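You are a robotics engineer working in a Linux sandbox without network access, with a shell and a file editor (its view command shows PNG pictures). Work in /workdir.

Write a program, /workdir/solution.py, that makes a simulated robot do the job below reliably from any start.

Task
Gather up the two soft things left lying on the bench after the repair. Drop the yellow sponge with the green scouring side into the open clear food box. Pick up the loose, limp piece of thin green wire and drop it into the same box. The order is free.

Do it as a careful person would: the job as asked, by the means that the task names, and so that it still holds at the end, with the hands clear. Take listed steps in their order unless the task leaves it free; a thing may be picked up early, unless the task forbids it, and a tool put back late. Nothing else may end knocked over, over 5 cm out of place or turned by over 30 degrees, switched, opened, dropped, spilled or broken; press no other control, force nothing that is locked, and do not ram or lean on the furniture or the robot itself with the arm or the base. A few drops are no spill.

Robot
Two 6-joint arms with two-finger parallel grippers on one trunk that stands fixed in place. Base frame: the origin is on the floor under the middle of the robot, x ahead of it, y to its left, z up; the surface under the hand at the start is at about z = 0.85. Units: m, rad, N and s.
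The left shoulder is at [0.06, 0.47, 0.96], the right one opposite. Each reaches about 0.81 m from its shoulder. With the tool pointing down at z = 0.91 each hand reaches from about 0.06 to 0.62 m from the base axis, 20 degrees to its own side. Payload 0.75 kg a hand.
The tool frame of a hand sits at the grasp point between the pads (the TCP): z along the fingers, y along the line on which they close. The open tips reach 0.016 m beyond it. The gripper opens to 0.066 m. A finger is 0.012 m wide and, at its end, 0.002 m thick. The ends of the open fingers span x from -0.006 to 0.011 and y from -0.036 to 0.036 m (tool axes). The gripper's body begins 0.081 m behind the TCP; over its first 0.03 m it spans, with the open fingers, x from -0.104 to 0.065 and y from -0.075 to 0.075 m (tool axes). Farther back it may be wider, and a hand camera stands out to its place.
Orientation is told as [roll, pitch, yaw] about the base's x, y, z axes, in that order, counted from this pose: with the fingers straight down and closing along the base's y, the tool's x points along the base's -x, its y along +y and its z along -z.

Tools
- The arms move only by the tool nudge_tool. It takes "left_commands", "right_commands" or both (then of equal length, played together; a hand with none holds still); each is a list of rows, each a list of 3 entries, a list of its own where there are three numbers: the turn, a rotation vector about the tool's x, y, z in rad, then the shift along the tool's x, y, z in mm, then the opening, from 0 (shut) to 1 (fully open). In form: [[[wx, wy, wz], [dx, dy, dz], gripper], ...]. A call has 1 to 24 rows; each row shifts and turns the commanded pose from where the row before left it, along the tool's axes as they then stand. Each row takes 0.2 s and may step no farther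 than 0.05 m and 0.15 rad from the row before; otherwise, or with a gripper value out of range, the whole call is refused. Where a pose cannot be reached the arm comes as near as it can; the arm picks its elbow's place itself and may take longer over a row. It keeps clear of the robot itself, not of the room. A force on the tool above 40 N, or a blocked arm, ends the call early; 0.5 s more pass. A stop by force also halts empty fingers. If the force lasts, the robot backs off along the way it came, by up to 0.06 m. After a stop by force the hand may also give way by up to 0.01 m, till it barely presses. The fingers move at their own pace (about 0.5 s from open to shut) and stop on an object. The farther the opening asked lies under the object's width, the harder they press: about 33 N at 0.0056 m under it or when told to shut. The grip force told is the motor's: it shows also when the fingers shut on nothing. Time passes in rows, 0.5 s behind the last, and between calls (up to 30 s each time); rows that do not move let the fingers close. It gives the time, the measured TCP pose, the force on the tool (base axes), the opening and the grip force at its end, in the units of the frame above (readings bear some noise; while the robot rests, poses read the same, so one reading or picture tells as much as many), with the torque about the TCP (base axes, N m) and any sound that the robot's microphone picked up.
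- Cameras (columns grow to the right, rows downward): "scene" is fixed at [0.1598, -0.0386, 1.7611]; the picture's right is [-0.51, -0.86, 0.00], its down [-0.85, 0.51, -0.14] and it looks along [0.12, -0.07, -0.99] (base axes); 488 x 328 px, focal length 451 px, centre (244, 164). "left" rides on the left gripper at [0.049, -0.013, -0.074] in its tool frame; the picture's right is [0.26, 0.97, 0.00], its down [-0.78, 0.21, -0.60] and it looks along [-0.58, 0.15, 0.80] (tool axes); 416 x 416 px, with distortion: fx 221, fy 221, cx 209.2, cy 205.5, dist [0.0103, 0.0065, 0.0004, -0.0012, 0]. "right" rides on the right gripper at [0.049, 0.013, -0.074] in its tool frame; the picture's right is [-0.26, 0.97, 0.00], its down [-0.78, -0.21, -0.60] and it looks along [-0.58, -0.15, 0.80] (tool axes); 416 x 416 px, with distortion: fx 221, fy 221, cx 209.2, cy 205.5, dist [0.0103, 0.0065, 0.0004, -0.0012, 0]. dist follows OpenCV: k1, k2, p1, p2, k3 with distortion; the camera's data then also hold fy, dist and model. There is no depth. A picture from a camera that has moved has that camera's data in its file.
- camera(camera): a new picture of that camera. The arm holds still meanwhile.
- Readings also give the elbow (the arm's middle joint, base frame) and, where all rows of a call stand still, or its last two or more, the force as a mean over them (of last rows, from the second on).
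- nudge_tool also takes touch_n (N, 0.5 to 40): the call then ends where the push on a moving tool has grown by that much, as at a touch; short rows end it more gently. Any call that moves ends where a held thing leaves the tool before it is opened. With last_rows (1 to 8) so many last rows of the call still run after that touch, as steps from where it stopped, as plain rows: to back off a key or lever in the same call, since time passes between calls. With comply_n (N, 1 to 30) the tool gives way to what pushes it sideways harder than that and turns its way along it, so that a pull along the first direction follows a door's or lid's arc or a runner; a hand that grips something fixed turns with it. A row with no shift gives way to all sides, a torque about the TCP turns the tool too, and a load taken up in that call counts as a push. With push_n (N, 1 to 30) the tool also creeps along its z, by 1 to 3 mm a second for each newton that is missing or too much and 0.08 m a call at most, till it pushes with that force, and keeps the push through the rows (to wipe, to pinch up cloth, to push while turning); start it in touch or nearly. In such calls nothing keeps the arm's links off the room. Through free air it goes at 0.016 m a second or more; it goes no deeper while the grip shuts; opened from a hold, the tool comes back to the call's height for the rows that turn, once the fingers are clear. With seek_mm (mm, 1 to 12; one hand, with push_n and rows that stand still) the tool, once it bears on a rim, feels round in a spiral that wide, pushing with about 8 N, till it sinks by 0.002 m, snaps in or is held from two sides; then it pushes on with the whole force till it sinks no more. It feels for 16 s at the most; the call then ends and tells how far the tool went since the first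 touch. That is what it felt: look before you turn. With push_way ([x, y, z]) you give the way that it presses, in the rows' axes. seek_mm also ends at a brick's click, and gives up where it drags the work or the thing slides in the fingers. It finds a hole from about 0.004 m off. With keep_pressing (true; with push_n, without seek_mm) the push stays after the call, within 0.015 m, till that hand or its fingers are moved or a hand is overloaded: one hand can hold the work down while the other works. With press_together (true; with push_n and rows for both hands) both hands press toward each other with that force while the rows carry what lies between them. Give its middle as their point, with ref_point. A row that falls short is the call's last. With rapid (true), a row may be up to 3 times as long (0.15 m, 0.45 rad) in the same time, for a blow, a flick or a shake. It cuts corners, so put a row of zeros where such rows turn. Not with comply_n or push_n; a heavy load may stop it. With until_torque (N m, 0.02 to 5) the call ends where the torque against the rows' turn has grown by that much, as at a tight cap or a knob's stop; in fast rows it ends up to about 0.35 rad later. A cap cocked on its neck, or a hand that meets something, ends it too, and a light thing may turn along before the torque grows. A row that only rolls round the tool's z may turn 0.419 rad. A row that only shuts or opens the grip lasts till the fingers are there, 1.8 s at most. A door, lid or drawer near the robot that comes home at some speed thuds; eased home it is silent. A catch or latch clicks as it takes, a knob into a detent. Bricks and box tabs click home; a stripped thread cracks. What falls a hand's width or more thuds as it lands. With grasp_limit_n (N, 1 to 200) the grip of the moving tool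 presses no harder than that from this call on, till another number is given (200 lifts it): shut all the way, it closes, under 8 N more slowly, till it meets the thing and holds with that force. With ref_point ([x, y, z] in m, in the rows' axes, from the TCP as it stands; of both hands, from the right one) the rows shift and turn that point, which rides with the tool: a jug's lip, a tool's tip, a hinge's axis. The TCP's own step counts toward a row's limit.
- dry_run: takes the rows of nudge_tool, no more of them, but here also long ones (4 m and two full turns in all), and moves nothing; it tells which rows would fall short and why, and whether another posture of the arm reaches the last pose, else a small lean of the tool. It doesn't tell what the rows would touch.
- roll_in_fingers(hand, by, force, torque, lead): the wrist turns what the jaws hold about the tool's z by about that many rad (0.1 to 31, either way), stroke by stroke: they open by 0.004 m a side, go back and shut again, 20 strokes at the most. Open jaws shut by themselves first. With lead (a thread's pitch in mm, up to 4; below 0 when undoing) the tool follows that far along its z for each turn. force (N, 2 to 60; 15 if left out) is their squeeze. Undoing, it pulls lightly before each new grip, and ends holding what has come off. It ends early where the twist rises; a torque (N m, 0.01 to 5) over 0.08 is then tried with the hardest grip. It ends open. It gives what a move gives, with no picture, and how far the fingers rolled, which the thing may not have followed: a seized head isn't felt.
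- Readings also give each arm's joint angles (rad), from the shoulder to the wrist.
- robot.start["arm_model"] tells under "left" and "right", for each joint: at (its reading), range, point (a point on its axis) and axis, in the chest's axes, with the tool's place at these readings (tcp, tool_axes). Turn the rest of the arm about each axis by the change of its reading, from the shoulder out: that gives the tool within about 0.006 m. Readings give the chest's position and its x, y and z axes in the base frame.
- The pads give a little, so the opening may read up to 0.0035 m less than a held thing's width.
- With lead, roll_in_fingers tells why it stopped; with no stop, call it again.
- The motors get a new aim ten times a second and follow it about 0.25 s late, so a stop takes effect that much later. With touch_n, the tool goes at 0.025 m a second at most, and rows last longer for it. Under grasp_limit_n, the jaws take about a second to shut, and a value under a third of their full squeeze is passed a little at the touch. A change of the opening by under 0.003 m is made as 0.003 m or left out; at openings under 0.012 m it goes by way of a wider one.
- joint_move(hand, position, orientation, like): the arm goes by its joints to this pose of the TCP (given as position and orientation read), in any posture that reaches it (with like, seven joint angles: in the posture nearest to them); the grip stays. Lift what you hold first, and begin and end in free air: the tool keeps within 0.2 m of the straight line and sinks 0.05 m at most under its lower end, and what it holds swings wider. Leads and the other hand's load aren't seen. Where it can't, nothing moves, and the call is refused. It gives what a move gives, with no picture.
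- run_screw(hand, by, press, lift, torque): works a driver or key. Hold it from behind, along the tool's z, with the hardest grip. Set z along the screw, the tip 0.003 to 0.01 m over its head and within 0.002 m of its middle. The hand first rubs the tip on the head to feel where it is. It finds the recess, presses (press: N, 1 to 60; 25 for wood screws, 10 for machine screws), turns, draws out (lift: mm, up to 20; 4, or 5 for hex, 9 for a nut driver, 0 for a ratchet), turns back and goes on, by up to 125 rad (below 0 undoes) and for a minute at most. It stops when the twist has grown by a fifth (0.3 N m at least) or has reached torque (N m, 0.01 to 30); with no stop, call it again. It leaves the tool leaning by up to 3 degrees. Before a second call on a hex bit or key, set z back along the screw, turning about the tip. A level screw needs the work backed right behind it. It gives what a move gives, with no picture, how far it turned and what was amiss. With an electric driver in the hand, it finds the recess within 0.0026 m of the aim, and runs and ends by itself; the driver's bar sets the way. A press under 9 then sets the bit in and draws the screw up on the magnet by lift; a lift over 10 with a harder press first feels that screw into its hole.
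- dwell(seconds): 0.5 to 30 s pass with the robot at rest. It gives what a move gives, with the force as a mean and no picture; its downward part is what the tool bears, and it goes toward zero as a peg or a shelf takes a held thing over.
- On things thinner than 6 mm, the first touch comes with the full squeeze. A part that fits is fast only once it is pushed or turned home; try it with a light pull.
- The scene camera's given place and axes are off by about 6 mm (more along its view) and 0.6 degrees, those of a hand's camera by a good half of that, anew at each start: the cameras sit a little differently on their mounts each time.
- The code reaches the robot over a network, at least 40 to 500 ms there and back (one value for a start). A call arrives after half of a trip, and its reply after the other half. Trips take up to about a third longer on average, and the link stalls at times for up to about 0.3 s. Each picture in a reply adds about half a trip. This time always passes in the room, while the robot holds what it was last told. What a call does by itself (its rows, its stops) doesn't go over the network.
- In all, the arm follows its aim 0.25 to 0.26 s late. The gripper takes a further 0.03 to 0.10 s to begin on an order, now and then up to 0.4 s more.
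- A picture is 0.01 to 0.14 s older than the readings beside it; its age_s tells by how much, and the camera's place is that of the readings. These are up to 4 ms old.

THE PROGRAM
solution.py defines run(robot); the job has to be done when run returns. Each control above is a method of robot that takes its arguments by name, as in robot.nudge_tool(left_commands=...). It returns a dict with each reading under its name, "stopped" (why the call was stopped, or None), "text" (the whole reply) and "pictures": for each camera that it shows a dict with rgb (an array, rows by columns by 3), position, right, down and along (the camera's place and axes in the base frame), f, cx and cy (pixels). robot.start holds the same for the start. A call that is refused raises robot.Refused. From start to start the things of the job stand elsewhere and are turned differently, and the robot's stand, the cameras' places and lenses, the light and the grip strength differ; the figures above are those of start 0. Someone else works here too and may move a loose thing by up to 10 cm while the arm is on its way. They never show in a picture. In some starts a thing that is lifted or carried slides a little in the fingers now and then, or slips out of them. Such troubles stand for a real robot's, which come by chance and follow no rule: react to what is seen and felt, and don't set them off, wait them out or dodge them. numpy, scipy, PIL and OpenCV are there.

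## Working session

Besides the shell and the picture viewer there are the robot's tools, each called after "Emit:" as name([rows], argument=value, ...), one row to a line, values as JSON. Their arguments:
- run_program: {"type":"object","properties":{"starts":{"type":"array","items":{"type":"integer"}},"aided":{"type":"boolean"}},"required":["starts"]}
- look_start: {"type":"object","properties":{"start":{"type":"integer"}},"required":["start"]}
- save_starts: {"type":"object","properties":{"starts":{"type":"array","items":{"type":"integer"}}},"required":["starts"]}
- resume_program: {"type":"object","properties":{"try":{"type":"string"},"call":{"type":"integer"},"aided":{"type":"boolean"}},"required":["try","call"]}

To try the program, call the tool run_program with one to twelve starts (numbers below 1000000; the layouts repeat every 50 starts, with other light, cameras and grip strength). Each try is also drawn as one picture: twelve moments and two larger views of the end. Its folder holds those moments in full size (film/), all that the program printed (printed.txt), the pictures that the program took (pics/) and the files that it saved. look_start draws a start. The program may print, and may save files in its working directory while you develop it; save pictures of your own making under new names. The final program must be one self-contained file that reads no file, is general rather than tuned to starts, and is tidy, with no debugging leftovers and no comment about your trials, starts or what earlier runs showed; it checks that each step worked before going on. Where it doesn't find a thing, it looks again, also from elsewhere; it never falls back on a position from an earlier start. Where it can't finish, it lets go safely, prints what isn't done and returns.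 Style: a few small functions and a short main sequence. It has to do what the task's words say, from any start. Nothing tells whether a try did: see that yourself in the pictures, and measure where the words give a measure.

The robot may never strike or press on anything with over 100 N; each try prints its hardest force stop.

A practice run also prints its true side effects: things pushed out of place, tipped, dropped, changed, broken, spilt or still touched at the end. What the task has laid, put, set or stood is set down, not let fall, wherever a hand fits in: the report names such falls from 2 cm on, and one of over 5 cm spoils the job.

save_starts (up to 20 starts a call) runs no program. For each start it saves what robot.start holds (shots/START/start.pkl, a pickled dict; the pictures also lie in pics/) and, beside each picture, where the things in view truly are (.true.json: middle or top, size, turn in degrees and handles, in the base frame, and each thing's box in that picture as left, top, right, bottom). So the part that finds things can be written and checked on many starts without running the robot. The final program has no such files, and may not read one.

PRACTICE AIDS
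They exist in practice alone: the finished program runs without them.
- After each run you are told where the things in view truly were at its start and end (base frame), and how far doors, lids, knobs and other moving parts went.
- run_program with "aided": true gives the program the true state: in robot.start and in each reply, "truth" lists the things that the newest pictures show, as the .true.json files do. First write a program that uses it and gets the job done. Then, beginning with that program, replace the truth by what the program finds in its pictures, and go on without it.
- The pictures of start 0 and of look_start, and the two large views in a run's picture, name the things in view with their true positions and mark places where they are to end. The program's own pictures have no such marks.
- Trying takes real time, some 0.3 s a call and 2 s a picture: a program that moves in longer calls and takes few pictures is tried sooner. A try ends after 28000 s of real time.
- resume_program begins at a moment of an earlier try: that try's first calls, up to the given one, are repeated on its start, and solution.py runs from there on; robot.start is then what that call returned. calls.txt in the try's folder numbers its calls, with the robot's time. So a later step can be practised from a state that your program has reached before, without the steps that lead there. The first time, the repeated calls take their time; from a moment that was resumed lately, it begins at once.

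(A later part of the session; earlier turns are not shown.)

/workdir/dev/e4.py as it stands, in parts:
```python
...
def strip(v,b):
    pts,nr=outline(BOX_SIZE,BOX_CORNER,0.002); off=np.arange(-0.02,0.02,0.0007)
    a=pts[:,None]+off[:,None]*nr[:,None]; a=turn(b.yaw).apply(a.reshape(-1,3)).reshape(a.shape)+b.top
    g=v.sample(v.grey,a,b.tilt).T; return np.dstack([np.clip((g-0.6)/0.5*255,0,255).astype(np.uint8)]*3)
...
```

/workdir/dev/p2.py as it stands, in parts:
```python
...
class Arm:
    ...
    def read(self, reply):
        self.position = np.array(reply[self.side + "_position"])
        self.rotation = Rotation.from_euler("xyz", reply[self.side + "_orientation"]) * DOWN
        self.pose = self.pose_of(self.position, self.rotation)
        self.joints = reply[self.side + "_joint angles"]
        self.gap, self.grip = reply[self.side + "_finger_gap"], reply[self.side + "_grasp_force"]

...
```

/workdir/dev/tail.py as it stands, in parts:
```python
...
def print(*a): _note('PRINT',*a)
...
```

```bash
cd /workdir; head -n 90 runs/033_start62/notes.txt | cut -c1-220; ls runs/033_start62 runs/033_start62/pics | head -60
```

```text
      TRUE sponge (0.448, -0.282, 0.866) 0.882
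      TRUE food box (0.351, -0.019, 0.88) -124.0 0
      TRUE green wire (0.463, -0.168, 0.851) 0.851
1 t3.0 r park<clear_away [ 237.6 -557.7 1098.3] [ 1  0 17] Fz -2.7 gap 0.066 0.2  
2 t3.9 r park<clear_away [ 237.8 -559.6 1097.2] [ 1  0 17] Fz -7.5 gap 0.066 0.0  
3 t7.0 l park<clear_away [ 236.4  557.8 1097.3] [ -1   0 -17] Fz -8.2 gap 0.066 0.1  
4 t7.8 l park<clear_away [ 237.4  558.8 1097.3] [ -1   0 -17] Fz -5.1 gap 0.066 0.1  
5 PIC 0 scene look_from_above
     find_box top[358 -22 908] yaw55.1 tilt[-0.  0.] h60 s0.94
     find_wire n82 mid[ 467 -173  850] span110
6 t13.1 r look_at<inspect [ 343.   -45.4 1014.9] [ 0  1 55] Fz -8.5 gap 0.066 0.1  
7 PIC 1 right look_at<inspect
     find_box top[353 -15 911] yaw55.8 tilt[1.4 2.8] h60 s0.86
8 t15.5 r look_at<pick_wire [ 441.7 -184.5  969.6] [ 0  3 42] Fz 4.5 gap 0.066 0.0  
9 PIC 2 right look_at<pick_wire
     find_wire n179 mid[ 470 -171  850] span113
10 t17.0 r pick_wire<fetch [ 465.1 -167.6  904.7] [ 0  1 42] Fz -2.6 gap 0.016 0.2  
11 PIC 3 right pick_wire<fetch
     find_wire n96 mid[ 452 -186  850] span65
12 t18.5 r close_in<pick_wire [ 467.7 -156.3  890.1] [ 2 -1 41] Fz 6.1 gap 0.016 0.1  
13 t19.5 r close_in<pick_wire [ 464.4 -158.5  882.5] [ 2  0 42] Fz 5.4 gap 0.016 0.1  
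14 t20.4 r close_in<pick_wire [ 464.  -161.   880.2] [ 1  1 42] Fz 4.5 gap 0.016 0.0  
15 PIC 4 right pick_wire<fetch
     find_wire n160 mid[ 465 -166  850] span112
16 t21.4 r close_in<pick_wire [ 462.8 -160.   878.4] [ 2  1 41] Fz 5.7 gap 0.016 0.0  
17 t23.8 r work_on_bench<pick_wire [ 462.8 -160.   865.8] [ 2  1 41] Fz 12.9 gap 0.016 0.1  
18 t25.9 r set_opening<work_on_bench [ 463.4 -160.1  865. ] [ 2  1 41] Fz 6.7 gap 0.0 27.6  
      TRUE green wire (0.47, -0.173, 0.853) 0.856
19 t27.9 r rise<pick_wire [ 461.7 -159.9  978.8] [ 2  3 41] Fz -10.0 gap 0.0 27.1  
      TRUE green wire (0.465, -0.172, 0.953) 0.965
20 PIC 5 right colour_at_tips<pick_wire
      TRUE green wire (0.462, -0.171, 0.953) 0.965
     colour_at_tips [ True  True]
21 t31.5 r carry<deliver [ 332.8  -10.3 1012.9] [-3 -5 49] Fz -10.1 gap 0.0 27.2  
      TRUE green wire (0.335, -0.023, 0.981) 0.996
22 PIC 6 scene look_from_above<deliver
      TRUE green wire (0.336, -0.025, 0.981) 0.996
     refine_box top[357 -22 908] yaw58.0 tilt[-0.  0.] h60 s0.16
23 t32.5 r carry<deliver [ 332.    -9.9 1012.7] [-3 -5 49] Fz 2.6 gap 0.0 22.9 stopped in row 1 (right hand): the force on the tool passed its limit at 40 N (the readings are from after the stop); the commanded pose is n
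      TRUE green wire (0.275, -0.08, 0.863) 0.888
PRINT Starting over: stopped in row 1 (right hand): the force on the tool passed its limit at 40 N (the readings are from after the stop); the commanded pose is now the measured one
24 t34.8 r return_to_pick<empty_hand [ 462.5 -160.5  993.7] [ 0  0 41] Fz -7.8 gap 0.0 23.0  ['stops so far: 1, the hardest at 40 N']
      TRUE green wire (0.27, -0.081, 0.852) 0.855
25 t37.0 r return_to_pick<empty_hand [ 465.2 -157.3  894.2] [ 2 -1 41] Fz 5.7 gap 0.0 22.9  ['stops so far: 1, the hardest at 40 N']
26 t38.5 r set_opening<empty_hand [ 464.9 -157.4  891.6] [ 2 -1 41] Fz 5.7 gap 0.028 0.0  ['stops so far: 1, the hardest at 40 N']
27 t40.3 r rise<empty_hand [ 462.2 -159.6  978.9] [ 2  2 42] Fz -9.5 gap 0.028 0.1  ['stops so far: 1, the hardest at 40 N']
28 PIC 7 right colour_at_tips<load_clings
     colour_at_tips [False False]
29 t43.5 r park<clear_away [ 239.6 -560.7 1090.1] [ 2  0 18] Fz -9.4 gap 0.066 0.0  ['stops so far: 1, the hardest at 40 N']
30 t44.4 r park<clear_away [ 239.2 -560.4 1093.6] [ 1  1 17] Fz -10.1 gap 0.066 0.0  ['stops so far: 1, the hardest at 40 N']
31 PIC 8 scene look_from_above
     find_box top[358 -22 907] yaw55.5 tilt[-0.  0.] h60 s0.92
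     find_wire n76 mid[276 -85 850] span98
32 t49.8 r look_at<inspect [ 342.2  -46.5 1015.1] [ 0  1 55] Fz -9.5 gap 0.066 0.2  ['stops so far: 1, the hardest at 40 N']
33 PIC 9 right look_at<inspect
     find_box top[353 -15 911] yaw55.7 tilt[1.2 2.7] h60 s0.89
34 t52.1 r look_at<pick_wire [ 270.7 -133.7  977.2] [ 0  2 63] Fz 2.1 gap 0.066 0.0  ['stops so far: 1, the hardest at 40 N']
35 PIC 10 right look_at<pick_wire
     find_wire n168 mid[281 -83 850] span99
36 t53.6 r pick_wire<fetch [ 284.7 -109.9  910.2] [ 0  1 66] Fz 3.7 gap 0.016 0.1  ['stops so far: 1, the hardest at 40 N']
37 PIC 11 right pick_wire<fetch
     find_wire None
PRINT Starting over: the wire is not where it was
38 t55.4 r rise<empty_hand [ 285.  -110.2  974.1] [ 1  3 66] Fz -8.5 gap 0.016 0.0  ['stops so far: 1, the hardest at 40 N']
39 t58.5 r park<clear_away [ 238.3 -558.4 1097.1] [ 0  1 17] Fz -11.6 gap 0.066 0.1  ['stops so far: 1, the hardest at 40 N']
40 t59.4 r park<clear_away [ 237.6 -560.3 1097.4] [ 0  1 17] Fz -7.8 gap 0.066 0.0  ['stops so far: 1, the hardest at 40 N']
41 PIC 12 scene look_from_above
     find_box top[358 -22 908] yaw54.9 tilt[-0.  0.] h60 s0.89
     find_wire n80 mid[277 -84 850] span103
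42 t64.7 r look_at<inspect [ 343.4  -45.5 1015.3] [ 0  1 54] Fz -10.1 gap 0.066 0.0  ['stops so far: 1, the hardest at 40 N']
43 PIC 13 right look_at<inspect
     find_box top[353 -15 911] yaw55.7 tilt[1.3 2.6] h60 s0.83
44 t67.0 r look_at<pick_wire [ 271.8 -134.6  977.4] [ 0  2 62] Fz 2.5 gap 0.066 0.1  ['stops so far: 1, the hardest at 40 N']
45 PIC 14 right look_at<pick_wire
     find_wire n162 mid[281 -83 850] span98
46 t68.6 r pick_wire<fetch [ 286.6 -109.1  910.6] [ 0  1 64] Fz 7.3 gap 0.016 0.1  ['stops so far: 1, the hardest at 40 N']
47 PIC 15 right pick_wire<fetch
     find_wire None
PRINT Starting over: the wire is not where it was
48 t70.5 r rise<empty_hand [ 285.5 -110.   973.3] [ 0  3 64] Fz -9.6 gap 0.016 0.1  ['stops so far: 1, the hardest at 40 N']
49 t73.5 r park<clear_away [ 238.2 -558.2 1095.7] [ 0  1 18] Fz -10.4 gap 0.066 0.0  ['stops so far: 1, the hardest at 40 N']
50 t74.3 r park<clear_away [ 237.9 -560.  1096. ] [ 0  1 17] Fz -11.2 gap 0.066 0.1  ['stops so far: 1, the hardest at 40 N']
51 PIC 16 scene look_from_above
     find_box top[357 -24 907] yaw54.6 tilt[-0.  0.] h60 s0.92
     find_wire n75 mid[276 -86 850] span98
52 t79.7 r look_at<inspect [ 340.8  -48.  1014.4] [ 0  1 54] Fz -9.8 gap 0.066 0.0  ['stops so far: 1, the hardest at 40 N']
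53 PIC 17 right look_at<inspect
     find_box top[353 -15 912] yaw55.8 tilt[1.5 2.9] h60 s0.79
54 t81.9 r look_at<pick_wire [ 271.5 -134.8  976.2] [ 0  2 63] Fz 3.8 gap 0.066 0.0  ['stops so far: 1, the hardest at 40 N']
55 PIC 18 right look_at<pick_wire
runs/033_start62:
calls.txt
film
film.png
log.pkl
notes.txt
pics
printed.txt
solution.py

runs/033_start62/pics:
000_left.json
000_left.png
000_right.json
000_right.png
000_scene.json
000_scene.png
006_scene.json
006_scene.png
009_right.json
009_right.png
011_right.json
011_right.png
013_right.json
013_right.png
018_right.json
018_right.png
024_right.json
024_right.png
027_scene.json
027_scene.png
034_right.json
034_right.png
038_scene.json
038_scene.png
041_right.json
041_right.png
043_right.json
043_right.png
045_right.json
045_right.png
050_scene.json
050_scene.png
053_right.json
053_right.png
055_right.json
055_right.png
057_right.json
057_right.png
062_scene.json
062_scene.png
065_right.json
065_right.png
067_right.json
067_right.png
069_right.json
069_right.png
074_scene.json
074_scene.png
077_right.json
```

```bash
cd /workdir; sed -n 90,230p runs/033_start62/notes.txt | cut -c1-150 | sed "s/\['stops so far.*//"
```

```text
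55 PIC 18 right look_at<pick_wire
     find_wire n167 mid[281 -82 850] span98
56 t83.4 r pick_wire<fetch [ 285.  -109.4  911.6] [ 0  1 66] Fz 4.9 gap 0.016 0.1  
57 PIC 19 right pick_wire<fetch
     find_wire None
PRINT Starting over: the wire is not where it was
58 t85.2 r rise<empty_hand [ 285.1 -109.5  973.6] [ 1  3 66] Fz -9.2 gap 0.016 0.0  
59 t88.3 r park<clear_away [ 237.7 -557.3 1096.7] [ 0  1 18] Fz -11.4 gap 0.066 0.0  
60 t89.1 r park<clear_away [ 237.9 -559.  1096.5] [ 0  1 17] Fz -7.7 gap 0.066 0.0  
61 PIC 20 scene look_from_above
     find_box top[358 -23 907] yaw55.2 tilt[-0.  0.] h60 s0.92
     find_wire n78 mid[277 -85 850] span99
62 t94.3 r look_at<inspect [ 344.4  -46.5 1014.1] [ 0  1 55] Fz -9.4 gap 0.066 0.2  
63 PIC 21 right look_at<inspect
     find_box top[353 -15 911] yaw55.8 tilt[1.5 2.9] h60 s0.88
64 t96.6 r look_at<pick_wire [ 272.  -134.4  976.5] [ 0  2 63] Fz 3.0 gap 0.066 0.2  
65 PIC 22 right look_at<pick_wire
     find_wire n165 mid[281 -83 850] span98
66 t98.0 r pick_wire<fetch [ 285.6 -109.5  911.4] [ 0  0 63] Fz 5.1 gap 0.0155 0.1  
67 PIC 23 right pick_wire<fetch
     find_wire None
PRINT Starting over: the wire is not where it was
68 t99.9 r rise<empty_hand [ 285.2 -110.1  973.5] [ 0  3 64] Fz -9.2 gap 0.0155 0.0  
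69 t102.9 r park<clear_away [ 237.6 -559.3 1095.7] [ 0  1 17] Fz -10.7 gap 0.0658 0.2  
70 t103.8 r park<clear_away [ 237.9 -560.  1096.2] [ 0  1 17] Fz -10.3 gap 0.0658 0.0  
71 PIC 24 scene look_from_above
     find_box top[358 -22 907] yaw55.4 tilt[-0.  0.] h60 s0.93
     find_sponge top[ 451 -286  878] yaw41.0 tilt[-0. -0.] h32 s0.93
72 t109.1 r look_at<inspect [ 344.5  -47.4 1014.6] [ 0  1 55] Fz -9.9 gap 0.0658 0.1  
73 PIC 25 right look_at<inspect
     find_box top[354 -15 912] yaw55.8 tilt[1.4 2.5] h60 s0.89
74 t112.4 r look_at<pick_sponge [ 429.1 -302.7  993.5] [ 1  2 41] Fz 4.4 gap 0.0658 0.0  
75 PIC 26 right look_at<pick_sponge
     find_sponge top[ 451 -284  880] yaw42.3 tilt[1.8 1.6] h32 s0.95
76 t114.5 r straddle<pick_sponge [ 450.7 -287.8  945.2] [ 4  1 42] Fz -1.1 gap 0.0658 0.0  
77 PIC 27 right straddle<pick_sponge
     find_sponge top[ 449 -282  879] yaw42.8 tilt[2.5 1.8] h32 s0.95
78 t115.7 r straddle<pick_sponge [ 458.8 -284.   940.5] [ 3 -1 42] Fz 6.7 gap 0.0658 0.0  
79 t116.5 r straddle<pick_sponge [ 453.7 -283.7  919.9] [ 3  0 42] Fz 6.1 gap 0.0658 0.0  
80 PIC 28 right straddle<pick_sponge
     find_sponge top[ 449 -282  879] yaw43.0 tilt[2.3 2.1] h32 s0.95
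81 t117.9 r close_in<straddle [ 453.1 -284.3  902.4] [ 3  0 42] Fz 6.1 gap 0.0658 0.1  
82 t118.7 r close_in<straddle [ 454.2 -283.5  897.4] [ 3  0 42] Fz 7.0 gap 0.0658 0.1  
83 t119.5 r close_in<straddle [ 450.2 -279.6  896.2] [ 4  0 42] Fz 3.4 gap 0.0658 0.0  
      TRUE sponge (0.447, -0.281, 0.866) 0.882
84 t120.4 r close_in<straddle [ 448.2 -278.9  890.6] [ 5  0 42] Fz 5.2 gap 0.0658 0.0  
      TRUE sponge (0.446, -0.279, 0.866) 0.882
85 t121.2 r close_in<straddle [ 448.5 -278.3  888. ] [ 5  1 42] Fz 5.8 gap 0.0658 0.1  
86 PIC 29 right edge_caught<pick_sponge
     find_sponge top[ 446 -278  879] yaw42.3 tilt[2.6 2.2] h32 s0.93
87 t122.5 r close_in<pick_sponge [ 448.7 -278.2  878.2] [ 5  0 42] Fz 5.6 gap 0.0658 0.9  
88 t123.4 r close_in<pick_sponge [ 448.4 -278.2  875.7] [ 5  0 42] Fz 6.7 gap 0.0658 0.3  
89 t125.0 r set_opening<pick_sponge [ 447.2 -277.8  874.1] [ 5  1 42] Fz -0.6 gap 0.0442 5.8 stopped in row 1 (right hand): the held thing left the to
      TRUE sponge (0.444, -0.278, 0.866) 0.883
90 t126.1 r rise<pick_sponge [ 445.3 -278.5  877.3] [ 6  1 42] Fz 3.0 gap 0.0413 6.4 stopped in row 2 (right hand): the held thing left the tool; the 
      TRUE sponge (0.442, -0.279, 0.867) 0.885
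91 t128.2 r rise<pick_sponge [ 445.3 -278.1  978.7] [ 6  2 42] Fz -9.5 gap 0.0413 6.1  
      TRUE sponge (0.441, -0.278, 0.968) 0.986
92 t132.3 r carry<deliver [354.8 -16.8 987.7] [-3 -4 55] Fz -8.7 gap 0.0413 5.8  
      TRUE sponge (0.353, -0.022, 0.974) 0.996
93 PIC 30 scene look_from_above<deliver
      TRUE sponge (0.354, -0.022, 0.974) 0.997
     refine_box top[356 -24 911] yaw53.7 tilt[ 0. -0.] h60 s0.12
94 t135.4 r carry<deliver [ 355.1 -210.5  977.6] [-3  1 54] Fz 3.2 gap 0.0413 6.2  
      TRUE sponge (0.351, -0.214, 0.965) 0.986
95 PIC 31 scene look_from_above<deliver
     find_box top[359 -23 908] yaw56.2 tilt[-0.  0.] h60 s0.86
96 t139.0 r carry<deliver [354.9 -16.2 988.8] [-4 -4 56] Fz -8.4 gap 0.0413 5.7  
      TRUE sponge (0.354, -0.021, 0.975) 0.998
97 PIC 32 scene look_from_above<deliver
     refine_box top[357 -23 911] yaw54.6 tilt[ 0. -0.] h60 s0.17
98 t140.7 r close_in<drop_in [356.5 -11.7 967.4] [-3 -5 56] Fz 3.2 gap 0.0413 5.5  
      TRUE sponge (0.355, -0.017, 0.953) 0.977
99 t141.5 r close_in<drop_in [354.2 -14.2 958.3] [-3 -4 56] Fz 6.2 gap 0.0413 5.9  
      TRUE sponge (0.353, -0.02, 0.944) 0.967
100 t142.8 r close_in<drop_in [355.  -13.2 937.2] [-3 -5 56] Fz 7.4 gap 0.0413 5.8  
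      TRUE sponge (0.354, -0.019, 0.923) 0.946
101 t143.6 r close_in<drop_in [355.  -14.5 926.2] [-3 -5 56] Fz 6.3 gap 0.0413 6.1  
      TRUE sponge (0.354, -0.02, 0.912) 0.935
102 t144.4 r close_in<drop_in [355.  -14.3 921.8] [-3 -5 56] Fz 4.2 gap 0.0413 5.9  
      TRUE sponge (0.354, -0.02, 0.908) 0.931
103 t145.8 r set_opening<drop_in [355.2 -15.2 919.9] [-3 -4 56] Fz -0.1 gap 0.0655 0.1  
      TRUE sponge (0.356, -0.015, 0.871) 0.888
      TRUE food box (0.353, -0.02, 0.881) -124.0 2
104 t147.5 r rise<empty_hand [352.9 -15.7 984.4] [-1 -3 56] Fz -10.3 gap 0.0655 0.0  
      TRUE sponge (0.352, -0.015, 0.936) 0.954
      TRUE food box (0.349, -0.02, 0.947) -123.0 4
105 PIC 33 right colour_at_tips<load_clings
      TRUE sponge (0.352, -0.015, 0.937) 0.955
      TRUE food box (0.348, -0.02, 0.947) -123.0 4
     colour_at_tips [False  True]
106 t149.4 r load_clings<empty_hand [ 420.9  -14.9 1004.1] [-18 -14  59] Fz 3.5 gap 0.0655 0.1  
      TRUE sponge (0.436, -0.015, 0.955) 0.982
      TRUE food box (0.43, -0.02, 0.964) -122.0 16
107 PIC 34 right colour_at_tips<load_clings
      TRUE sponge (0.437, -0.014, 0.955) 0.982
      TRUE food box (0.431, -0.02, 0.964) -122.0 16
     colour_at_tips [False  True]
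108 t151.1 r load_clings<empty_hand [354.5 -15.7 990. ] [-1 -3 56] Fz -10.7 gap 0.0655 0.0  
      TRUE sponge (0.353, -0.014, 0.942) 0.96
      TRUE food box (0.35, -0.02, 0.952) -123.0 4
109 t153.8 r return_to_pick<empty_hand [ 448.8 -276.1  985. ] [ 0  1 42] Fz 0.7 gap 0.0655 0.0  
      TRUE sponge (0.445, -0.272, 0.938) 0.959
      TRUE food box (0.441, -0.277, 0.948) -137.0 7
110 t156.0 r return_to_pick<empty_hand [ 452.  -274.9  917.8] [ 4 -2 42] Fz 30.5 gap 0.064 0.1  
      TRUE sponge (0.452, -0.27, 0.874) 0.892
      TRUE food box (0.447, -0.274, 0.884) -139.0 6
111 t158.4 r work_on_bench<empty_hand [ 449.3 -277.4  917.8] [ 4 -1 42] Fz 8.5 gap 0.064 0.0  
      TRUE sponge (0.45, -0.272, 0.874) 0.893
      TRUE food box (0.444, -0.277, 0.884) -139.0 7
112 t160.5 r set_opening<work_on_bench [ 450.2 -278.4  904.5] [ 4 -1 42] Fz 6.7 gap 0.042 0.1  
      TRUE sponge (0.451, -0.275, 0.87) 0.886
      TRUE food box (0.445, -0.279, 0.88) -138.0 0
113 t167.1 r set_opening<work_on_bench [ 450.6 -278.3  904.1] [ 4 -1 42] Fz 9.2 gap 0.0522 0.1  
      TRUE sponge (0.453, -0.277, 0.874) 0.892
      TRUE food box (0.447, -0.281, 0.883) -138.0 4
114 t168.8 r rise<empty_hand [ 445.6 -279.8  979.1] [ 5  2 42] Fz -10.2 gap 0.0525 0.1  
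      TRUE sponge (0.447, -0.278, 0.949) 0.97
      TRUE food box (0.441, -0.282, 0.958) -137.0 6
115 PIC 35 right colour_at_tips<load_clings
      TRUE food box (0.441, -0.282, 0.959) -137.0 6
     colour_at_tips [ True  True]
116 t170.4 r load_clings<empty_hand [ 514.  -280.1  987.5] [ -8 -13  43] Fz -8.6 gap 0.0525 0.0  
      TRUE sponge (0.526, -0.281, 0.957) 0.983
      TRUE food box (0.517, -0.284, 0.964) -137.0 14
117 PIC 36 right colour_at_tips<load_clings
      TRUE food box (0.518, -0.284, 0.964) -137.0 14
     colour_at_tips [ True  True]
118 t172.1 r load_clings<empty_hand [ 449.9 -279.3  982.8] [ 5  1 42] Fz -1.7 gap 0.0525 0.0  
      TRUE sponge (0.452, -0.278, 0.953) 0.973
      TRUE food box (0.446, -0.281, 0.962) -138.0 6
119 t174.1 r return_to_pick<empty_hand [ 453.2 -277.4  904.2] [ 4 -1 42] Fz 15.6 gap 0.0527 0.0  
      TRUE sponge (0.456, -0.276, 0.874) 0.893
      TRUE food box (0.45, -0.28, 0.883) -139.0 5
120 t176.5 r work_on_bench<empty_hand [ 453.3 -277.3  904.3] [ 4 -1 42] Fz 12.0 gap 0.0527 0.0  
      TRUE sponge (0.457, -0.276, 0.874) 0.893
121 t178.6 r set_opening<work_on_bench [ 453.  -276.3  901. ] [ 4 -1 42] Fz 6.9 gap 0.0425 0.0  
      TRUE sponge (0.455, -0.274, 0.87) 0.886
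      TRUE food box (0.449, -0.279, 0.88) -139.0 0
122 t185.2 r set_opening<work_on_bench [ 453.1 -276.   900.9] [ 4 -1 42] Fz 7.2 gap 0.05 0.0  
      TRUE sponge (0.457, -0.276, 0.872) 0.89
```

```bash
cd /workdir/dev; cat pics.py | head -30; python3 pics.py 033_start62 6,8,10,11,14,15 1
```

```text
import sys; from common import *
run=sys.argv[1]; log=pickle.load(open(glob.glob(f'/workdir/runs/{run}')[0]+'/log.pkl','rb'))
idx=[int(a) for a in sys.argv[2].split(',')] if len(sys.argv)>2 else range(len(log)); k=float(sys.argv[3]) if len(sys.argv)>3 else 0.6
ims=[label(cv2.resize(log[i]['pic']['rgb'],None,fx=k*416/log[i]['pic']['rgb'].shape[1],fy=k*416/log[i]['pic']['rgb'].shape[1],interpolation=cv2.INTER_AREA),f"{i} {log[i]['who'][:12]}") for i in idx]
save('a.png',grid(ims,min(len(ims),int(1500/416/k))))
```

View /workdir/view/a.png

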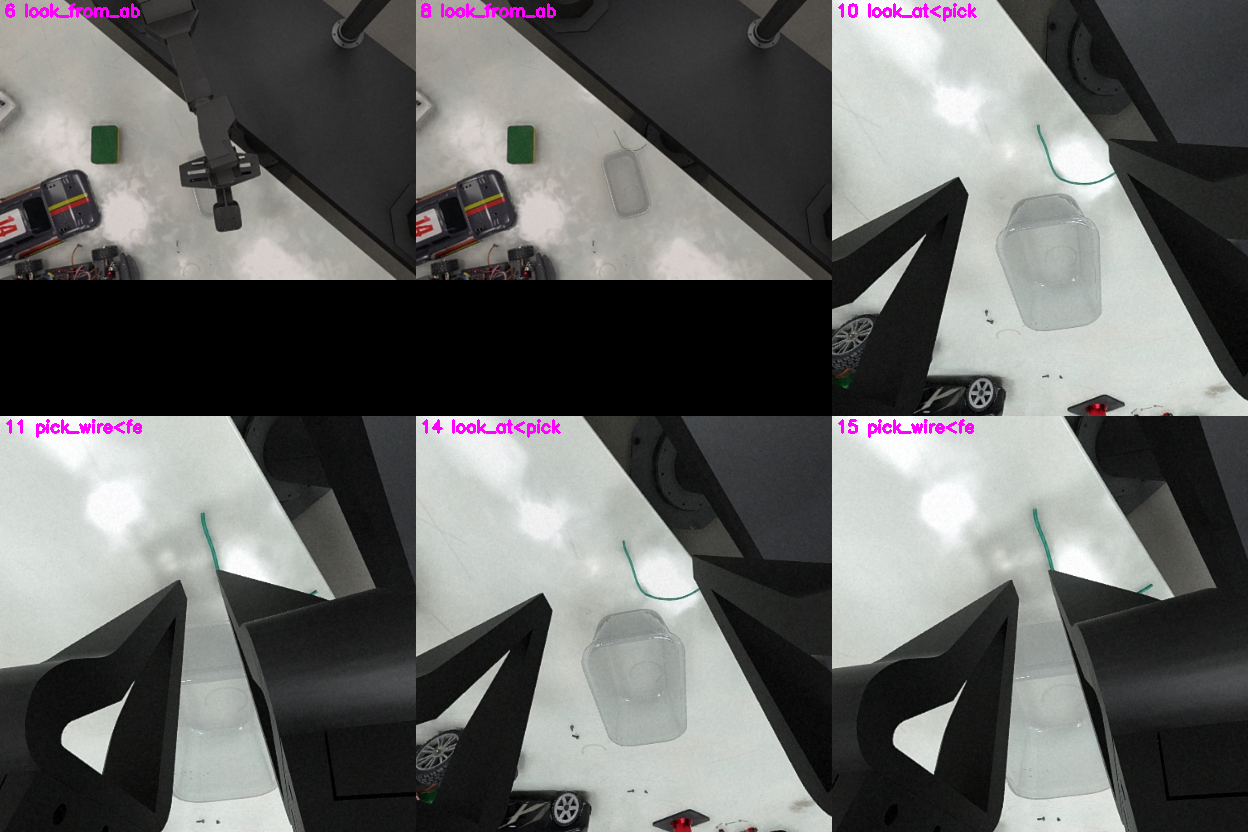

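```bash
cd /workdir/dev; ls; grep -l grasp_limit *.py ../runs/*/solution.py | sed 's/_start.*//' | sort | uniq -c; grep -n grasp_limit *.py | head -20; cat tail.py; cat xh.py
```

```text
a7.py
boxset.pkl
build.sh
common.py
core.py
crop.py
e1.py
e2.py
e3.py
e4.py
e5.py
e6.py
e7.py
e8.py
geo.py
jumps.py
motion.py
ov.py
p1.py
p1_old.py
p2.py
p2_old.py
pics.py
stats_x.py
summ.py
t1.py
t10.py
t11.py
t12.py
t2.py
t3.py
t4.py
t5.py
t6.py
t7.py
t8.py
t9.py
tail.py
x1.py
x2.py
x3.py
x4.py
xh.py
      6 ../runs/011
      2 ../runs/012
      1 ../runs/019
      5 ../runs/025
      1 x2.py
      1 x3.py
x2.py:19:            arm.set_opening(cmd,rest=5,push_n=3,grasp_limit_n=limit)
x2.py:30:            arm.set_opening(0.03,rest=2,grasp_limit_n=200); arm.rise(BENCH+0.11); stuck=0
x3.py:6:    for o,k in [(1.4,{}),(1.4,{}),(1.4,dict(push_n=3)),(1.4,dict(push_n=3)),(1.7,{}),(1.7,{}),(2.0,{}),(0,{}),(0,dict(grasp_limit_n=3)),(0,dict(grasp_limit_n=3)),(0,dict(grasp_limit_n=6)),(1.4,dict(grasp_limit_n=3)),(1.4,dict(grasp_limit_n=3))]:
x3.py:7:        row(13,2,grasp_limit_n=200)


# ======================= development harness =======================
import pickle as _pk, sys as _sys, traceback as _tb
_LOG=[]; _TXT=[]; _TR={}
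def _note(*a): _TXT.append(' '.join(str(x) for x in a))
def _fmt(o):
    if o is None: return 'None'
    if isinstance(o,Solid): return f"top{np.round(o.top*1000).astype(int)} yaw{np.degrees(o.yaw):.1f} tilt{np.round(np.degrees(o.tilt.as_rotvec()[:2]),1)} h{o.size[2]*1000:.0f} s{o.score:.2f}"
    if isinstance(o,np.ndarray) and o.ndim==2: return f"n{len(o)} mid{np.round(o.mean(0)*1000).astype(int)} span{norm(np.ptp(o,axis=0))*1000:.0f}"
    if isinstance(o,np.ndarray) and o.dtype!=bool: return str(np.round(o*1000,1))
    return str(o)
def _caller():
    f=_sys._getframe(2); n=[]
    while f and f.f_code.co_name!='run' and f.f_code.co_name!='_run':
        if not f.f_code.co_name.startswith(('_','<')) and f.f_code.co_name not in('go','play','look','nudge_tool','joint_move'): n.append(f.f_code.co_name)
        f=f.f_back
    return '<'.join(n[:2])
def _truth(r):
    for t in r.get('truth') or []:
        if t['name'] in('sponge','food box','green wire'):
            k=(tuple(t['centre']),t.get('yaw'),t.get('top_z'),t.get('tilt'))
            if _TR.get(t['name'])!=k: _TR[t['name']]=k; _note('      TRUE',t['name'],*[x for x in k if x is not None])
class _Proxy:
    def __init__(s,r): s.r=r; s.start=r.start; s.Refused=r.Refused; s.n=0; s.last=r.start; _truth(r.start)
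    def camera(s,camera):
        r=s.r.camera(camera=camera); s.n+=1
        _LOG.append(dict(n=s.n,who=_caller(),cam=camera,pic=r['pictures'][camera],read={k:v for k,v in s.last.items() if k not in('pictures','text')},truth=r.get('truth')))
        _note(s.n,'PIC',len(_LOG)-1,camera,_caller()); _truth(r); return r
    def joint_move(s,**kw): return s._log(s.r.joint_move(**kw),kw['hand'])
    def nudge_tool(s,**kw): return s._log(s.r.nudge_tool(**kw),'left' if 'left_commands' in kw else 'right')
    def _log(s,r,d):
        s.n+=1; s.last=r
        _note(s.n,f"t{r['time_s']}",d[0],_caller(),np.round(np.array(r[d+'_position'])*1000,1),np.round(np.degrees(r[d+'_orientation'])).astype(int),'Fz',r[d+'_ft_force'][2],'gap',r[d+'_finger_gap'],r[d+'_grasp_force'],r['stopped'] or '',[l for l in r['text'].split('\n') if not l.startswith(('left_','right_','chest','time_s','right joints','left joints','truth'))] or ''); _truth(r); return r
_DEPTH=[0]
def _wrap(name):
    f=globals()[name]
    def _g(*a,**k):
        _DEPTH[0]+=1
        try: o=f(*a,**k)
        finally: _DEPTH[0]-=1
        if not _DEPTH[0]:
            _note('    ',name,_fmt(o))
            if _LOG: _LOG[-1].setdefault('out',[]).append((name,tuple(o) if isinstance(o,Solid) else o))
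        return o
    globals()[name]=_g
for _n in ('find_box','find_sponge','find_wire','refine_box','colour_at_tips','free_spot','wire_is_in','sponge_is_in'):
    if _n in globals(): _wrap(_n)
ITEMS=[i._replace(find=globals()[i.find.__name__],is_in=globals()[i.is_in.__name__]) for i in ITEMS]
_print=print
def print(*a): _note('PRINT',*a)
_run=run
def run(robot):
    try: _run(_Proxy(robot))
    except Exception: _note(_tb.format_exc()); _print(_tb.format_exc()[-200:])
    _pk.dump(_LOG,open('log.pkl','wb')); open('notes.txt','w').write('\n'.join(_TXT)+'\n')

# ---- experiment helpers (resume friendly)
def _arms(robot):
    pics={s:robot.camera(camera=s)['pictures'][s] for s in('right','left')}
    robot.start=dict(robot.start,pictures=pics)
    return Arm(robot,'right'),Arm(robot,'left')
def _wire(): return _TR.get('green wire')
```

```bash
cd /workdir; grep -h "passed its limit" runs/0[23]*/notes.txt | grep -v PRINT | cut -c1-130 | head -30; echo; grep -c "passed its limit" runs/0[23]*/notes.txt | grep -v ":0"
```

```text
16 t21.4 r set_opening [ 508.3 -157.4  866.3] [ 0  0 39] Fz -2.9 gap 0.0 23.8 stopped in row 5 (right hand): the force on the tool
23 t32.5 r carry<deliver [ 332.    -9.9 1012.7] [-3 -5 49] Fz 2.6 gap 0.0 22.9 stopped in row 1 (right hand): the force on the too

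runs/025_start3/notes.txt:1
runs/033_start62/notes.txt:2
```

```bash
cd /workdir/dev; cat x2.py x3.py; for d in ../runs/011* ../runs/012* ../runs/019* ../runs/025*; do echo $d; head -c 900 $d/printed.txt; echo; done | cut -c1-200 | head -120
```

```text
VARIANTS={'C':(0,200),'D':(0.0014,3),'F':(0,3)}
ORDER='CDF'*18
def _run(robot):
    arms=[Arm(robot,'right'),Arm(robot,'left')]; clear_away(arms)
    scene=look_from_above(robot); box,wire=find_box(scene),find_wire(scene); out=[]
    home=wire_grasp(wire,box); arm=min(arms,key=lambda a:a.distance(home[0]))
    f=lambda:f"{arm.gap*1000:.1f}/{arm.grip:.1f}"
    def unload(): arm.aim=np.r_[arm.pose[:3]-0.008*UP,arm.aim[3:]]
    arm.look_at(*home,0.14); errs=0
    for k,v in enumerate(ORDER):
        cmd,limit=VARIANTS[v]; g=''
        try:
            wire=see_wire(arm.look()); point,heading=wire_grasp(wire,box); arm.opening=0.016
            arm.go(arm.reach(point+0.045*UP,heading,FINGER_TIP,near=arm.pose[3])[0])
            for c in (0.012,0.012):
                wire=see_wire(arm.look(),point); point,_=stretch_of(wire,np.argmin(norm(wire-point)))
                arm.close_in(point+c*UP,FINGER_TIP,within=0.002)
            arm.go(arm.aim,rest=8,push_n=3); i=len(_LOG)
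            arm.set_opening(cmd,rest=5,push_n=3,grasp_limit_n=limit)
            g=f(); unload()
            arm.play(arm.rows_to(arm.aim+[0,0,0.03,0,0,0],0.02,0)); arm.aim=arm.pose; g+='>'+f()
            for _ in range(4):
                try: arm.rise(); break
                except Setback: g+='!'
            g+='>'+f(); arm.look(); held=_wire()[0][2]>0.9
            for _ in range(4):
                try: arm.go(arm.reach(home[0]+0.035*UP,home[1],FINGER_TIP,near=arm.pose[3])[0]); break
                except Setback: g+='!'
            g+='>'+f()
            arm.set_opening(0.03,rest=2,grasp_limit_n=200); arm.rise(BENCH+0.11); stuck=0
            while _wire()[0][2]>0.875 and stuck<5:
                stuck+=1
                arm.go(arm.reach(home[0]+0.045*UP,home[1],FINGER_TIP,near=arm.pose[3])[0]); arm.close_in(home[0]+0.012*UP,FINGER_TIP,within=0.02)
                arm.go(arm.aim,rest=8,push_n=3); arm.set_opening(0,push_n=3); arm.set_opening(0.03,push_n=3); unload(); arm.rise(BENCH+0.11)
            out.append(f"{v} {i} {'' if held else 'MISS '}{f'STUCK{stuck} ' if stuck else ''}{g}")
            if stuck==5: break
        except Setback as e:
            out.append(f'{v} ERR {g} '+str(e)[:90]); arm.opening=0.03; arm.rise(BENCH+0.11); errs+=1
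            if errs>5: break
    open('res.txt','w').write('\n'.join(out)+'\n'); _LOG[:]=_LOG[:400]
    arm.park(); look_from_above(robot)
def _run(robot):
    r=robot.r; Z=[0,0,0]; out=[]; t=[0]
    def f(x):
        s=f"{x['right_finger_gap']*1000:.1f}/{x['right_grasp_force']:.0f}({x['time_s']-t[0]:.1f})"; t[0]=x['time_s']; return s
    def row(o,n=1,**k): return f(r.nudge_tool(right_commands=[[Z,Z,o/66]]*n,**k))
    for o,k in [(1.4,{}),(1.4,{}),(1.4,dict(push_n=3)),(1.4,dict(push_n=3)),(1.7,{}),(1.7,{}),(2.0,{}),(0,{}),(0,dict(grasp_limit_n=3)),(0,dict(grasp_limit_n=3)),(0,dict(grasp_limit_n=6)),(1.4,dict(grasp_limit_n=3)),(1.4,dict(grasp_limit_n=3))]:
        row(13,2,grasp_limit_n=200)
        s=[f'{o} {k}:',row(o,1,**k),'|']+[f(r.dwell(seconds=0.5)) for _ in range(4)]+['|']+[row(o) for _ in range(3)]+['|',row(o,8)]
        out.append(' '.join(s))
    open('res.txt','w').write('\n'.join(out)+'\n')
../runs/011_start1

../runs/011_start12

../runs/011_start2

../runs/011_start4

../runs/011_start7

../runs/011_start9
tion.py", line 673, in _run
    except Setback as e: out.append(mode+':'+str(e)[-45:]); arm.rise()
                                                            ~~~~~~~~^^
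  File "solution.py", line 405, in rise
    self.go(pose, 0.02)
    ~~~~~~~^^^^^^^^^^^^
  File "solution.py", line 380, in go
    raise Setback(f"the {self.side} arm stopped short: {reply['stopped'] or 'out of reach'}")
<run_path>.Setback: the right arm stopped short: stopped in row 5 (right hand): the force on the tool passed its limit at 40 N (the readings are from after the stop); the commanded pose is now the mea


../runs/012_start0
5:5.5/0,5.5/0 3:3.0/0,3.0/0 2.5:1.9/0,1.9/0 2:1.9/0,1.9/0 1.7:1.7/0,1.7/0 1.4:1.4/0,1.4/0 1.2:0.0/23,0.0/24 1:0.0/26,0.0/25 0.5:0.0/26,0.0/25
L2 0:0.0/5,0.0/5 L2 1.4:2.0/0,2.0/0 L5 0:0.0/20,0.0/20 L5 1.4:2.0/0,2.0/0 L10 0:0.0/6,0.0/7 L10 1.4:2.0/0,2.0/0

../runs/012_start7
5:4.2/0,4.2/0 3:2.5/0,2.5/0 2.5:2.8/0,2.8/0 2:1.7/0,1.7/0 1.7:1.7/0,1.7/0 1.4:1.4/0,1.4/0 1.2:0.0/24,0.0/24 1:0.0/26,0.0/26 0.5:0.0/25,0.0/26
L2 0:0.0/19,0.0/19 L2 1.4:2.0/0,2.0/0 L5 0:0.0/19,0.0/20 L5 1.4:2.0/0,2.0/0 L10 0:0.0/6,0.0/6 L10 1.4:2.0/0,2.0/0

../runs/019_start6

../runs/025_start0

../runs/025_start10

../runs/025_start3

../runs/025_start6

../runs/025_start7
```

```bash
cd /workdir/dev; for d in ../runs/025*; do echo $d; for v in C D F; do echo -n "$v: n=$(grep -c "^$v " $d/res.txt) miss=$(grep "^$v " $d/res.txt | grep -c MISS) stuck=$(grep "^$v " $d/res.txt | grep -c STUCK) err=$(grep "^$v " $d/res.txt | grep -c ERR) | "; done; echo; done; head -n 24 ../runs/025_start0/res.txt; ls -d ../runs/02[0-9]*/res.txt
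```

```text
../runs/025_start0
C: n=18 miss=0 stuck=0 err=0 | D: n=18 miss=3 stuck=0 err=0 | F: n=18 miss=1 stuck=1 err=0 | 
../runs/025_start10
C: n=18 miss=0 stuck=1 err=0 | D: n=18 miss=2 stuck=0 err=0 | F: n=18 miss=4 stuck=0 err=0 | 
../runs/025_start3
C: n=18 miss=1 stuck=0 err=0 | D: n=18 miss=4 stuck=1 err=0 | F: n=18 miss=0 stuck=1 err=0 | 
../runs/025_start6
C: n=18 miss=0 stuck=0 err=0 | D: n=18 miss=5 stuck=0 err=0 | F: n=18 miss=1 stuck=0 err=0 | 
../runs/025_start7
C: n=18 miss=0 stuck=1 err=0 | D: n=18 miss=3 stuck=0 err=0 | F: n=18 miss=0 stuck=0 err=0 | 
C 5 0.0/28.1>0.0/27.9>0.0/28.1>0.0/27.3
D 9 1.9/3.2>1.8/3.0>1.8/2.8>1.8/2.6
F 13 13.2/1.7>0.0/29.9>0.0/30.4>0.0/28.5
C 17 0.0/27.3>0.0/27.3>0.0/27.0>0.0/26.4
D 21 2.0/2.7>1.9/2.6>1.9/3.0>1.9/2.8
F 25 0.7/23.4>0.7/23.4>0.7/23.6>0.7/23.5
C 29 0.0/27.5>0.0/27.4>0.0/27.7>0.0/26.8
D 33 2.0/2.8>1.8/2.8>1.8/2.3>1.8/2.5
F 37 1.7/3.7>1.6/3.8>1.6/3.5>1.6/3.5
C 41 0.0/30.7>0.0/29.7>0.0/29.9>0.0/30.1
D 45 2.4/1.3>1.9/1.1>1.9/1.3>1.9/1.0
F 49 4.4/2.5>0.0/24.8>0.0/24.8>0.0/25.5
C 53 0.0/27.3>0.0/26.4>0.0/26.2>0.0/26.2
D 57 2.4/1.1>0.0/16.4>2.1/0.0>2.0/2.9
F 61 0.0/23.1>0.0/22.3>0.0/22.3>0.0/22.7
C 65 0.0/27.6>0.0/27.6>0.0/27.4>0.0/27.7
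D 69 0.0/26.6>2.0/0.1>1.5/2.3>1.5/2.0
F 73 STUCK1 0.0/29.6>0.0/29.6>0.0/29.4>0.0/28.5
C 77 0.0/25.6>0.0/25.9>0.0/26.1>0.0/26.4
D 81 MISS 2.1/0.2>0.2/31.1>2.6/0.0>2.6/0.0
F 85 0.0/29.1>0.0/30.0>0.0/29.9>0.0/29.5
C 89 0.0/27.1>0.0/27.2>0.0/27.7>0.0/27.6
D 93 MISS 9.5/1.6>2.0/0.0>2.0/0.0>2.0/0.1
F 97 1.7/2.6>1.8/2.6>1.8/3.5>1.8/2.4
../runs/025_start0/res.txt
../runs/025_start10/res.txt
../runs/025_start3/res.txt
../runs/025_start6/res.txt
../runs/025_start7/res.txt
../runs/026_start16/res.txt
../runs/026_start17/res.txt
../runs/026_start2/res.txt
../runs/027_start16/res.txt
../runs/027_start17/res.txt
../runs/027_start2/res.txt
../runs/028_start16/res.txt
../runs/028_start17/res.txt
../runs/028_start2/res.txt
../runs/029_start16/res.txt
../runs/029_start17/res.txt
../runs/029_start2/res.txt
```

```bash
cd /workdir/dev; cat > rel.py <<'E'
import sys,glob,re
for f in sorted(sum([glob.glob(f'/workdir/runs/{r}_*/notes.txt') for r in sys.argv[1:]],[])):
    L=open(f).read().split('\n'); T={}; box=None; prev=None
    for i,l in enumerate(L):
        m=re.match(r'\s+TRUE (sponge|food box|green wire) \((.*)\)(.*)',l)
        if m: T[m[1]]=([float(x) for x in m[2].split(',')],m[3])
        if 'find_box top' in l and 'inspect' in L[i-1]+L[i-2]+L[i-3]: box=l.split('top')[1].split('yaw')[0]
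        if 'set_opening<drop_in' in l and 'gap 0.06' in l:
            after=[x.strip()[5:] for x in L[i+1:i+4] if 'TRUE' in x][:2]
            print(f.split('/')[3],box,re.findall(r'\[.*?\]',l)[:2],'sp',T['sponge'][0],'box',T['food box'],'->',after)
E
python3 rel.py 032 033
```

```text
032_start0 [352 -80 910]  ['[352.6 -80.4 919.4]', '[ -3   0 -14]'] sp [0.347, -0.073, 0.91] box ([0.344, -0.074, 0.88], ' -15.0 0') -> ['sponge (0.349, -0.076, 0.873) 0.891', 'green wire (0.33, -0.068, 0.859) 0.879']
032_start17 [388  90 913]  ['[391.8  89.8 923.4]', '[ -3   0 -14]'] sp [0.391, 0.094, 0.911] box ([0.39, 0.095, 0.88], ' -13.0 0') -> ['sponge (0.39, 0.095, 0.872) 0.889', 'green wire (0.373, 0.082, 0.855) 0.857']
032_start25 [521   7 912]  ['[516.    3.2 929.6]', '[ 15 -36   2]'] sp [0.518, 0.015, 0.926] box ([0.514, 0.012, 0.88], ' -179.0 0') -> ['sponge (0.523, 0.011, 0.872) 0.89']
032_start4 [471  58 914]  ['[468.5  60.3 927. ]', '[ -3 -13 -28]'] sp [0.469, 0.053, 0.919] box ([0.46, 0.059, 0.88], ' 150.0 0') -> ['sponge (0.468, 0.054, 0.871) 0.888']
032_start53 [435 -41 910]  ['[437.8 -41.2 922.3]', '[  4 -11   4]'] sp [0.434, -0.038, 0.917] box ([0.436, -0.038, 0.88], ' 5.0 0') -> ['sponge (0.438, -0.037, 0.872) 0.89']
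032_start9 [381 113 911]  ['[380.9 109.7 920.1]', '[ -1  -2 -76]'] sp [0.382, 0.118, 0.908] box ([0.381, 0.115, 0.88], ' -81.0 0') -> ['sponge (0.379, 0.124, 0.873) 0.891', 'food box (0.382, 0.115, 0.88) -81.0 0']
033_start51 [380 -32 910]  ['[377.6 -30.5 922.6]', '[ -3   2 143]'] sp [0.376, -0.024, 0.91] box ([0.378, -0.021, 0.88], ' 139.0 0') -> ['sponge (0.373, -0.022, 0.871) 0.888', 'food box (0.375, -0.024, 0.88) 139.0 0']
033_start52 [475  27 911]  ['[471.1  22.  923.9]', '[  0 -32  51]'] sp [0.474, 0.029, 0.918] box ([0.471, 0.025, 0.88], ' 51.0 0') -> ['sponge (0.477, 0.033, 0.871) 0.888', 'green wire (0.468, 0.002, 0.855) 0.856']
033_start55 [384 -22 911]  ['[383.6 -23.7 919.7]', '[ 0 -6 33]'] sp [0.386, -0.028, 0.908] box ([0.385, -0.027, 0.88], ' -146.0 0') -> ['sponge (0.386, -0.03, 0.872) 0.89', 'food box (0.385, -0.029, 0.88) -146.0 0']
033_start56 [430  36 911]  ['[427.1  32.2 926. ]', '[  4 -27  28]'] sp [0.431, 0.038, 0.917] box ([0.427, 0.036, 0.88], ' -153.0 0') -> ['sponge (0.431, 0.035, 0.892) 0.925', 'food box (0.427, 0.036, 0.88) -152.0 0']
033_start56 [429  36 911]  ['[425.9  32.4 926.6]', '[  6 -27  28]'] sp [0.429, 0.038, 0.916] box ([0.427, 0.036, 0.88], ' -152.0 0') -> ['sponge (0.435, 0.037, 0.875) 0.895', 'sponge (0.435, 0.037, 0.874) 0.894']
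033_start57 [434 -14 911]  ['[434.3 -15.2 926.6]', '[ -1 -18  74]'] sp [0.435, -0.016, 0.913] box ([0.437, -0.019, 0.88], ' 74.0 0') -> ['sponge (0.439, -0.014, 0.872) 0.89', 'green wire (0.425, -0.021, 0.855) 0.856']
033_start58 [374  42 912]  ['[373.4  39.3 931.1]', '[-14 -18 120]'] sp [0.377, 0.037, 0.92] box ([0.373, 0.035, 0.88], ' 124.0 0') -> ['sponge (0.37, 0.041, 0.872) 0.89']
033_start60 [380  49 911]  ['[376.4  45.8 926.1]', '[  5 -22  30]'] sp [0.378, 0.057, 0.918] box ([0.375, 0.056, 0.88], ' 32.0 0') -> ['sponge (0.383, 0.06, 0.872) 0.889', 'green wire (0.356, 0.071, 0.855) 0.856']
033_start61 [ 375 -112  912]  ['[ 373.1 -110.7  923.9]', '[-1  0 94]'] sp [0.375, -0.114, 0.913] box ([0.377, -0.116, 0.88], ' -90.0 0') -> ['sponge (0.376, -0.115, 0.872) 0.889', 'food box (0.376, -0.115, 0.88) -90.0 0']
033_start62 [354 -15 912]  ['[355.2 -15.2 919.9]', '[-3 -4 56]'] sp [0.354, -0.02, 0.908] box ([0.351, -0.019, 0.88], ' -124.0 0') -> ['sponge (0.356, -0.015, 0.871) 0.888', 'food box (0.353, -0.02, 0.881) -124.0 2']
033_start63 [369  17 910]  ['[368.2  15.2 923.4]', '[ -1 -14  89]'] sp [0.366, 0.021, 0.912] box ([0.368, 0.021, 0.88], ' -91.0 0') -> ['sponge (0.368, 0.024, 0.872) 0.889', 'green wire (0.361, 0.011, 0.855) 0.855']
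033_start64 [378 -37 912]  ['[378.8 -35.9 923.6]', '[ 4 -1 31]'] sp [0.384, -0.042, 0.897] box ([0.382, -0.04, 0.88], ' -148.0 0') -> ['sponge (0.384, -0.03, 0.872) 0.889', 'food box (0.379, -0.036, 0.88) -149.0 0']
033_start65 [387 -11 911]  ['[387.6  -9.2 921.9]', '[  2 -10  55]'] sp [0.385, -0.007, 0.913] box ([0.388, -0.009, 0.88], ' -128.0 0') -> ['sponge (0.387, -0.004, 0.872) 0.889', 'food box (0.386, -0.008, 0.88) -128.0 0']
```

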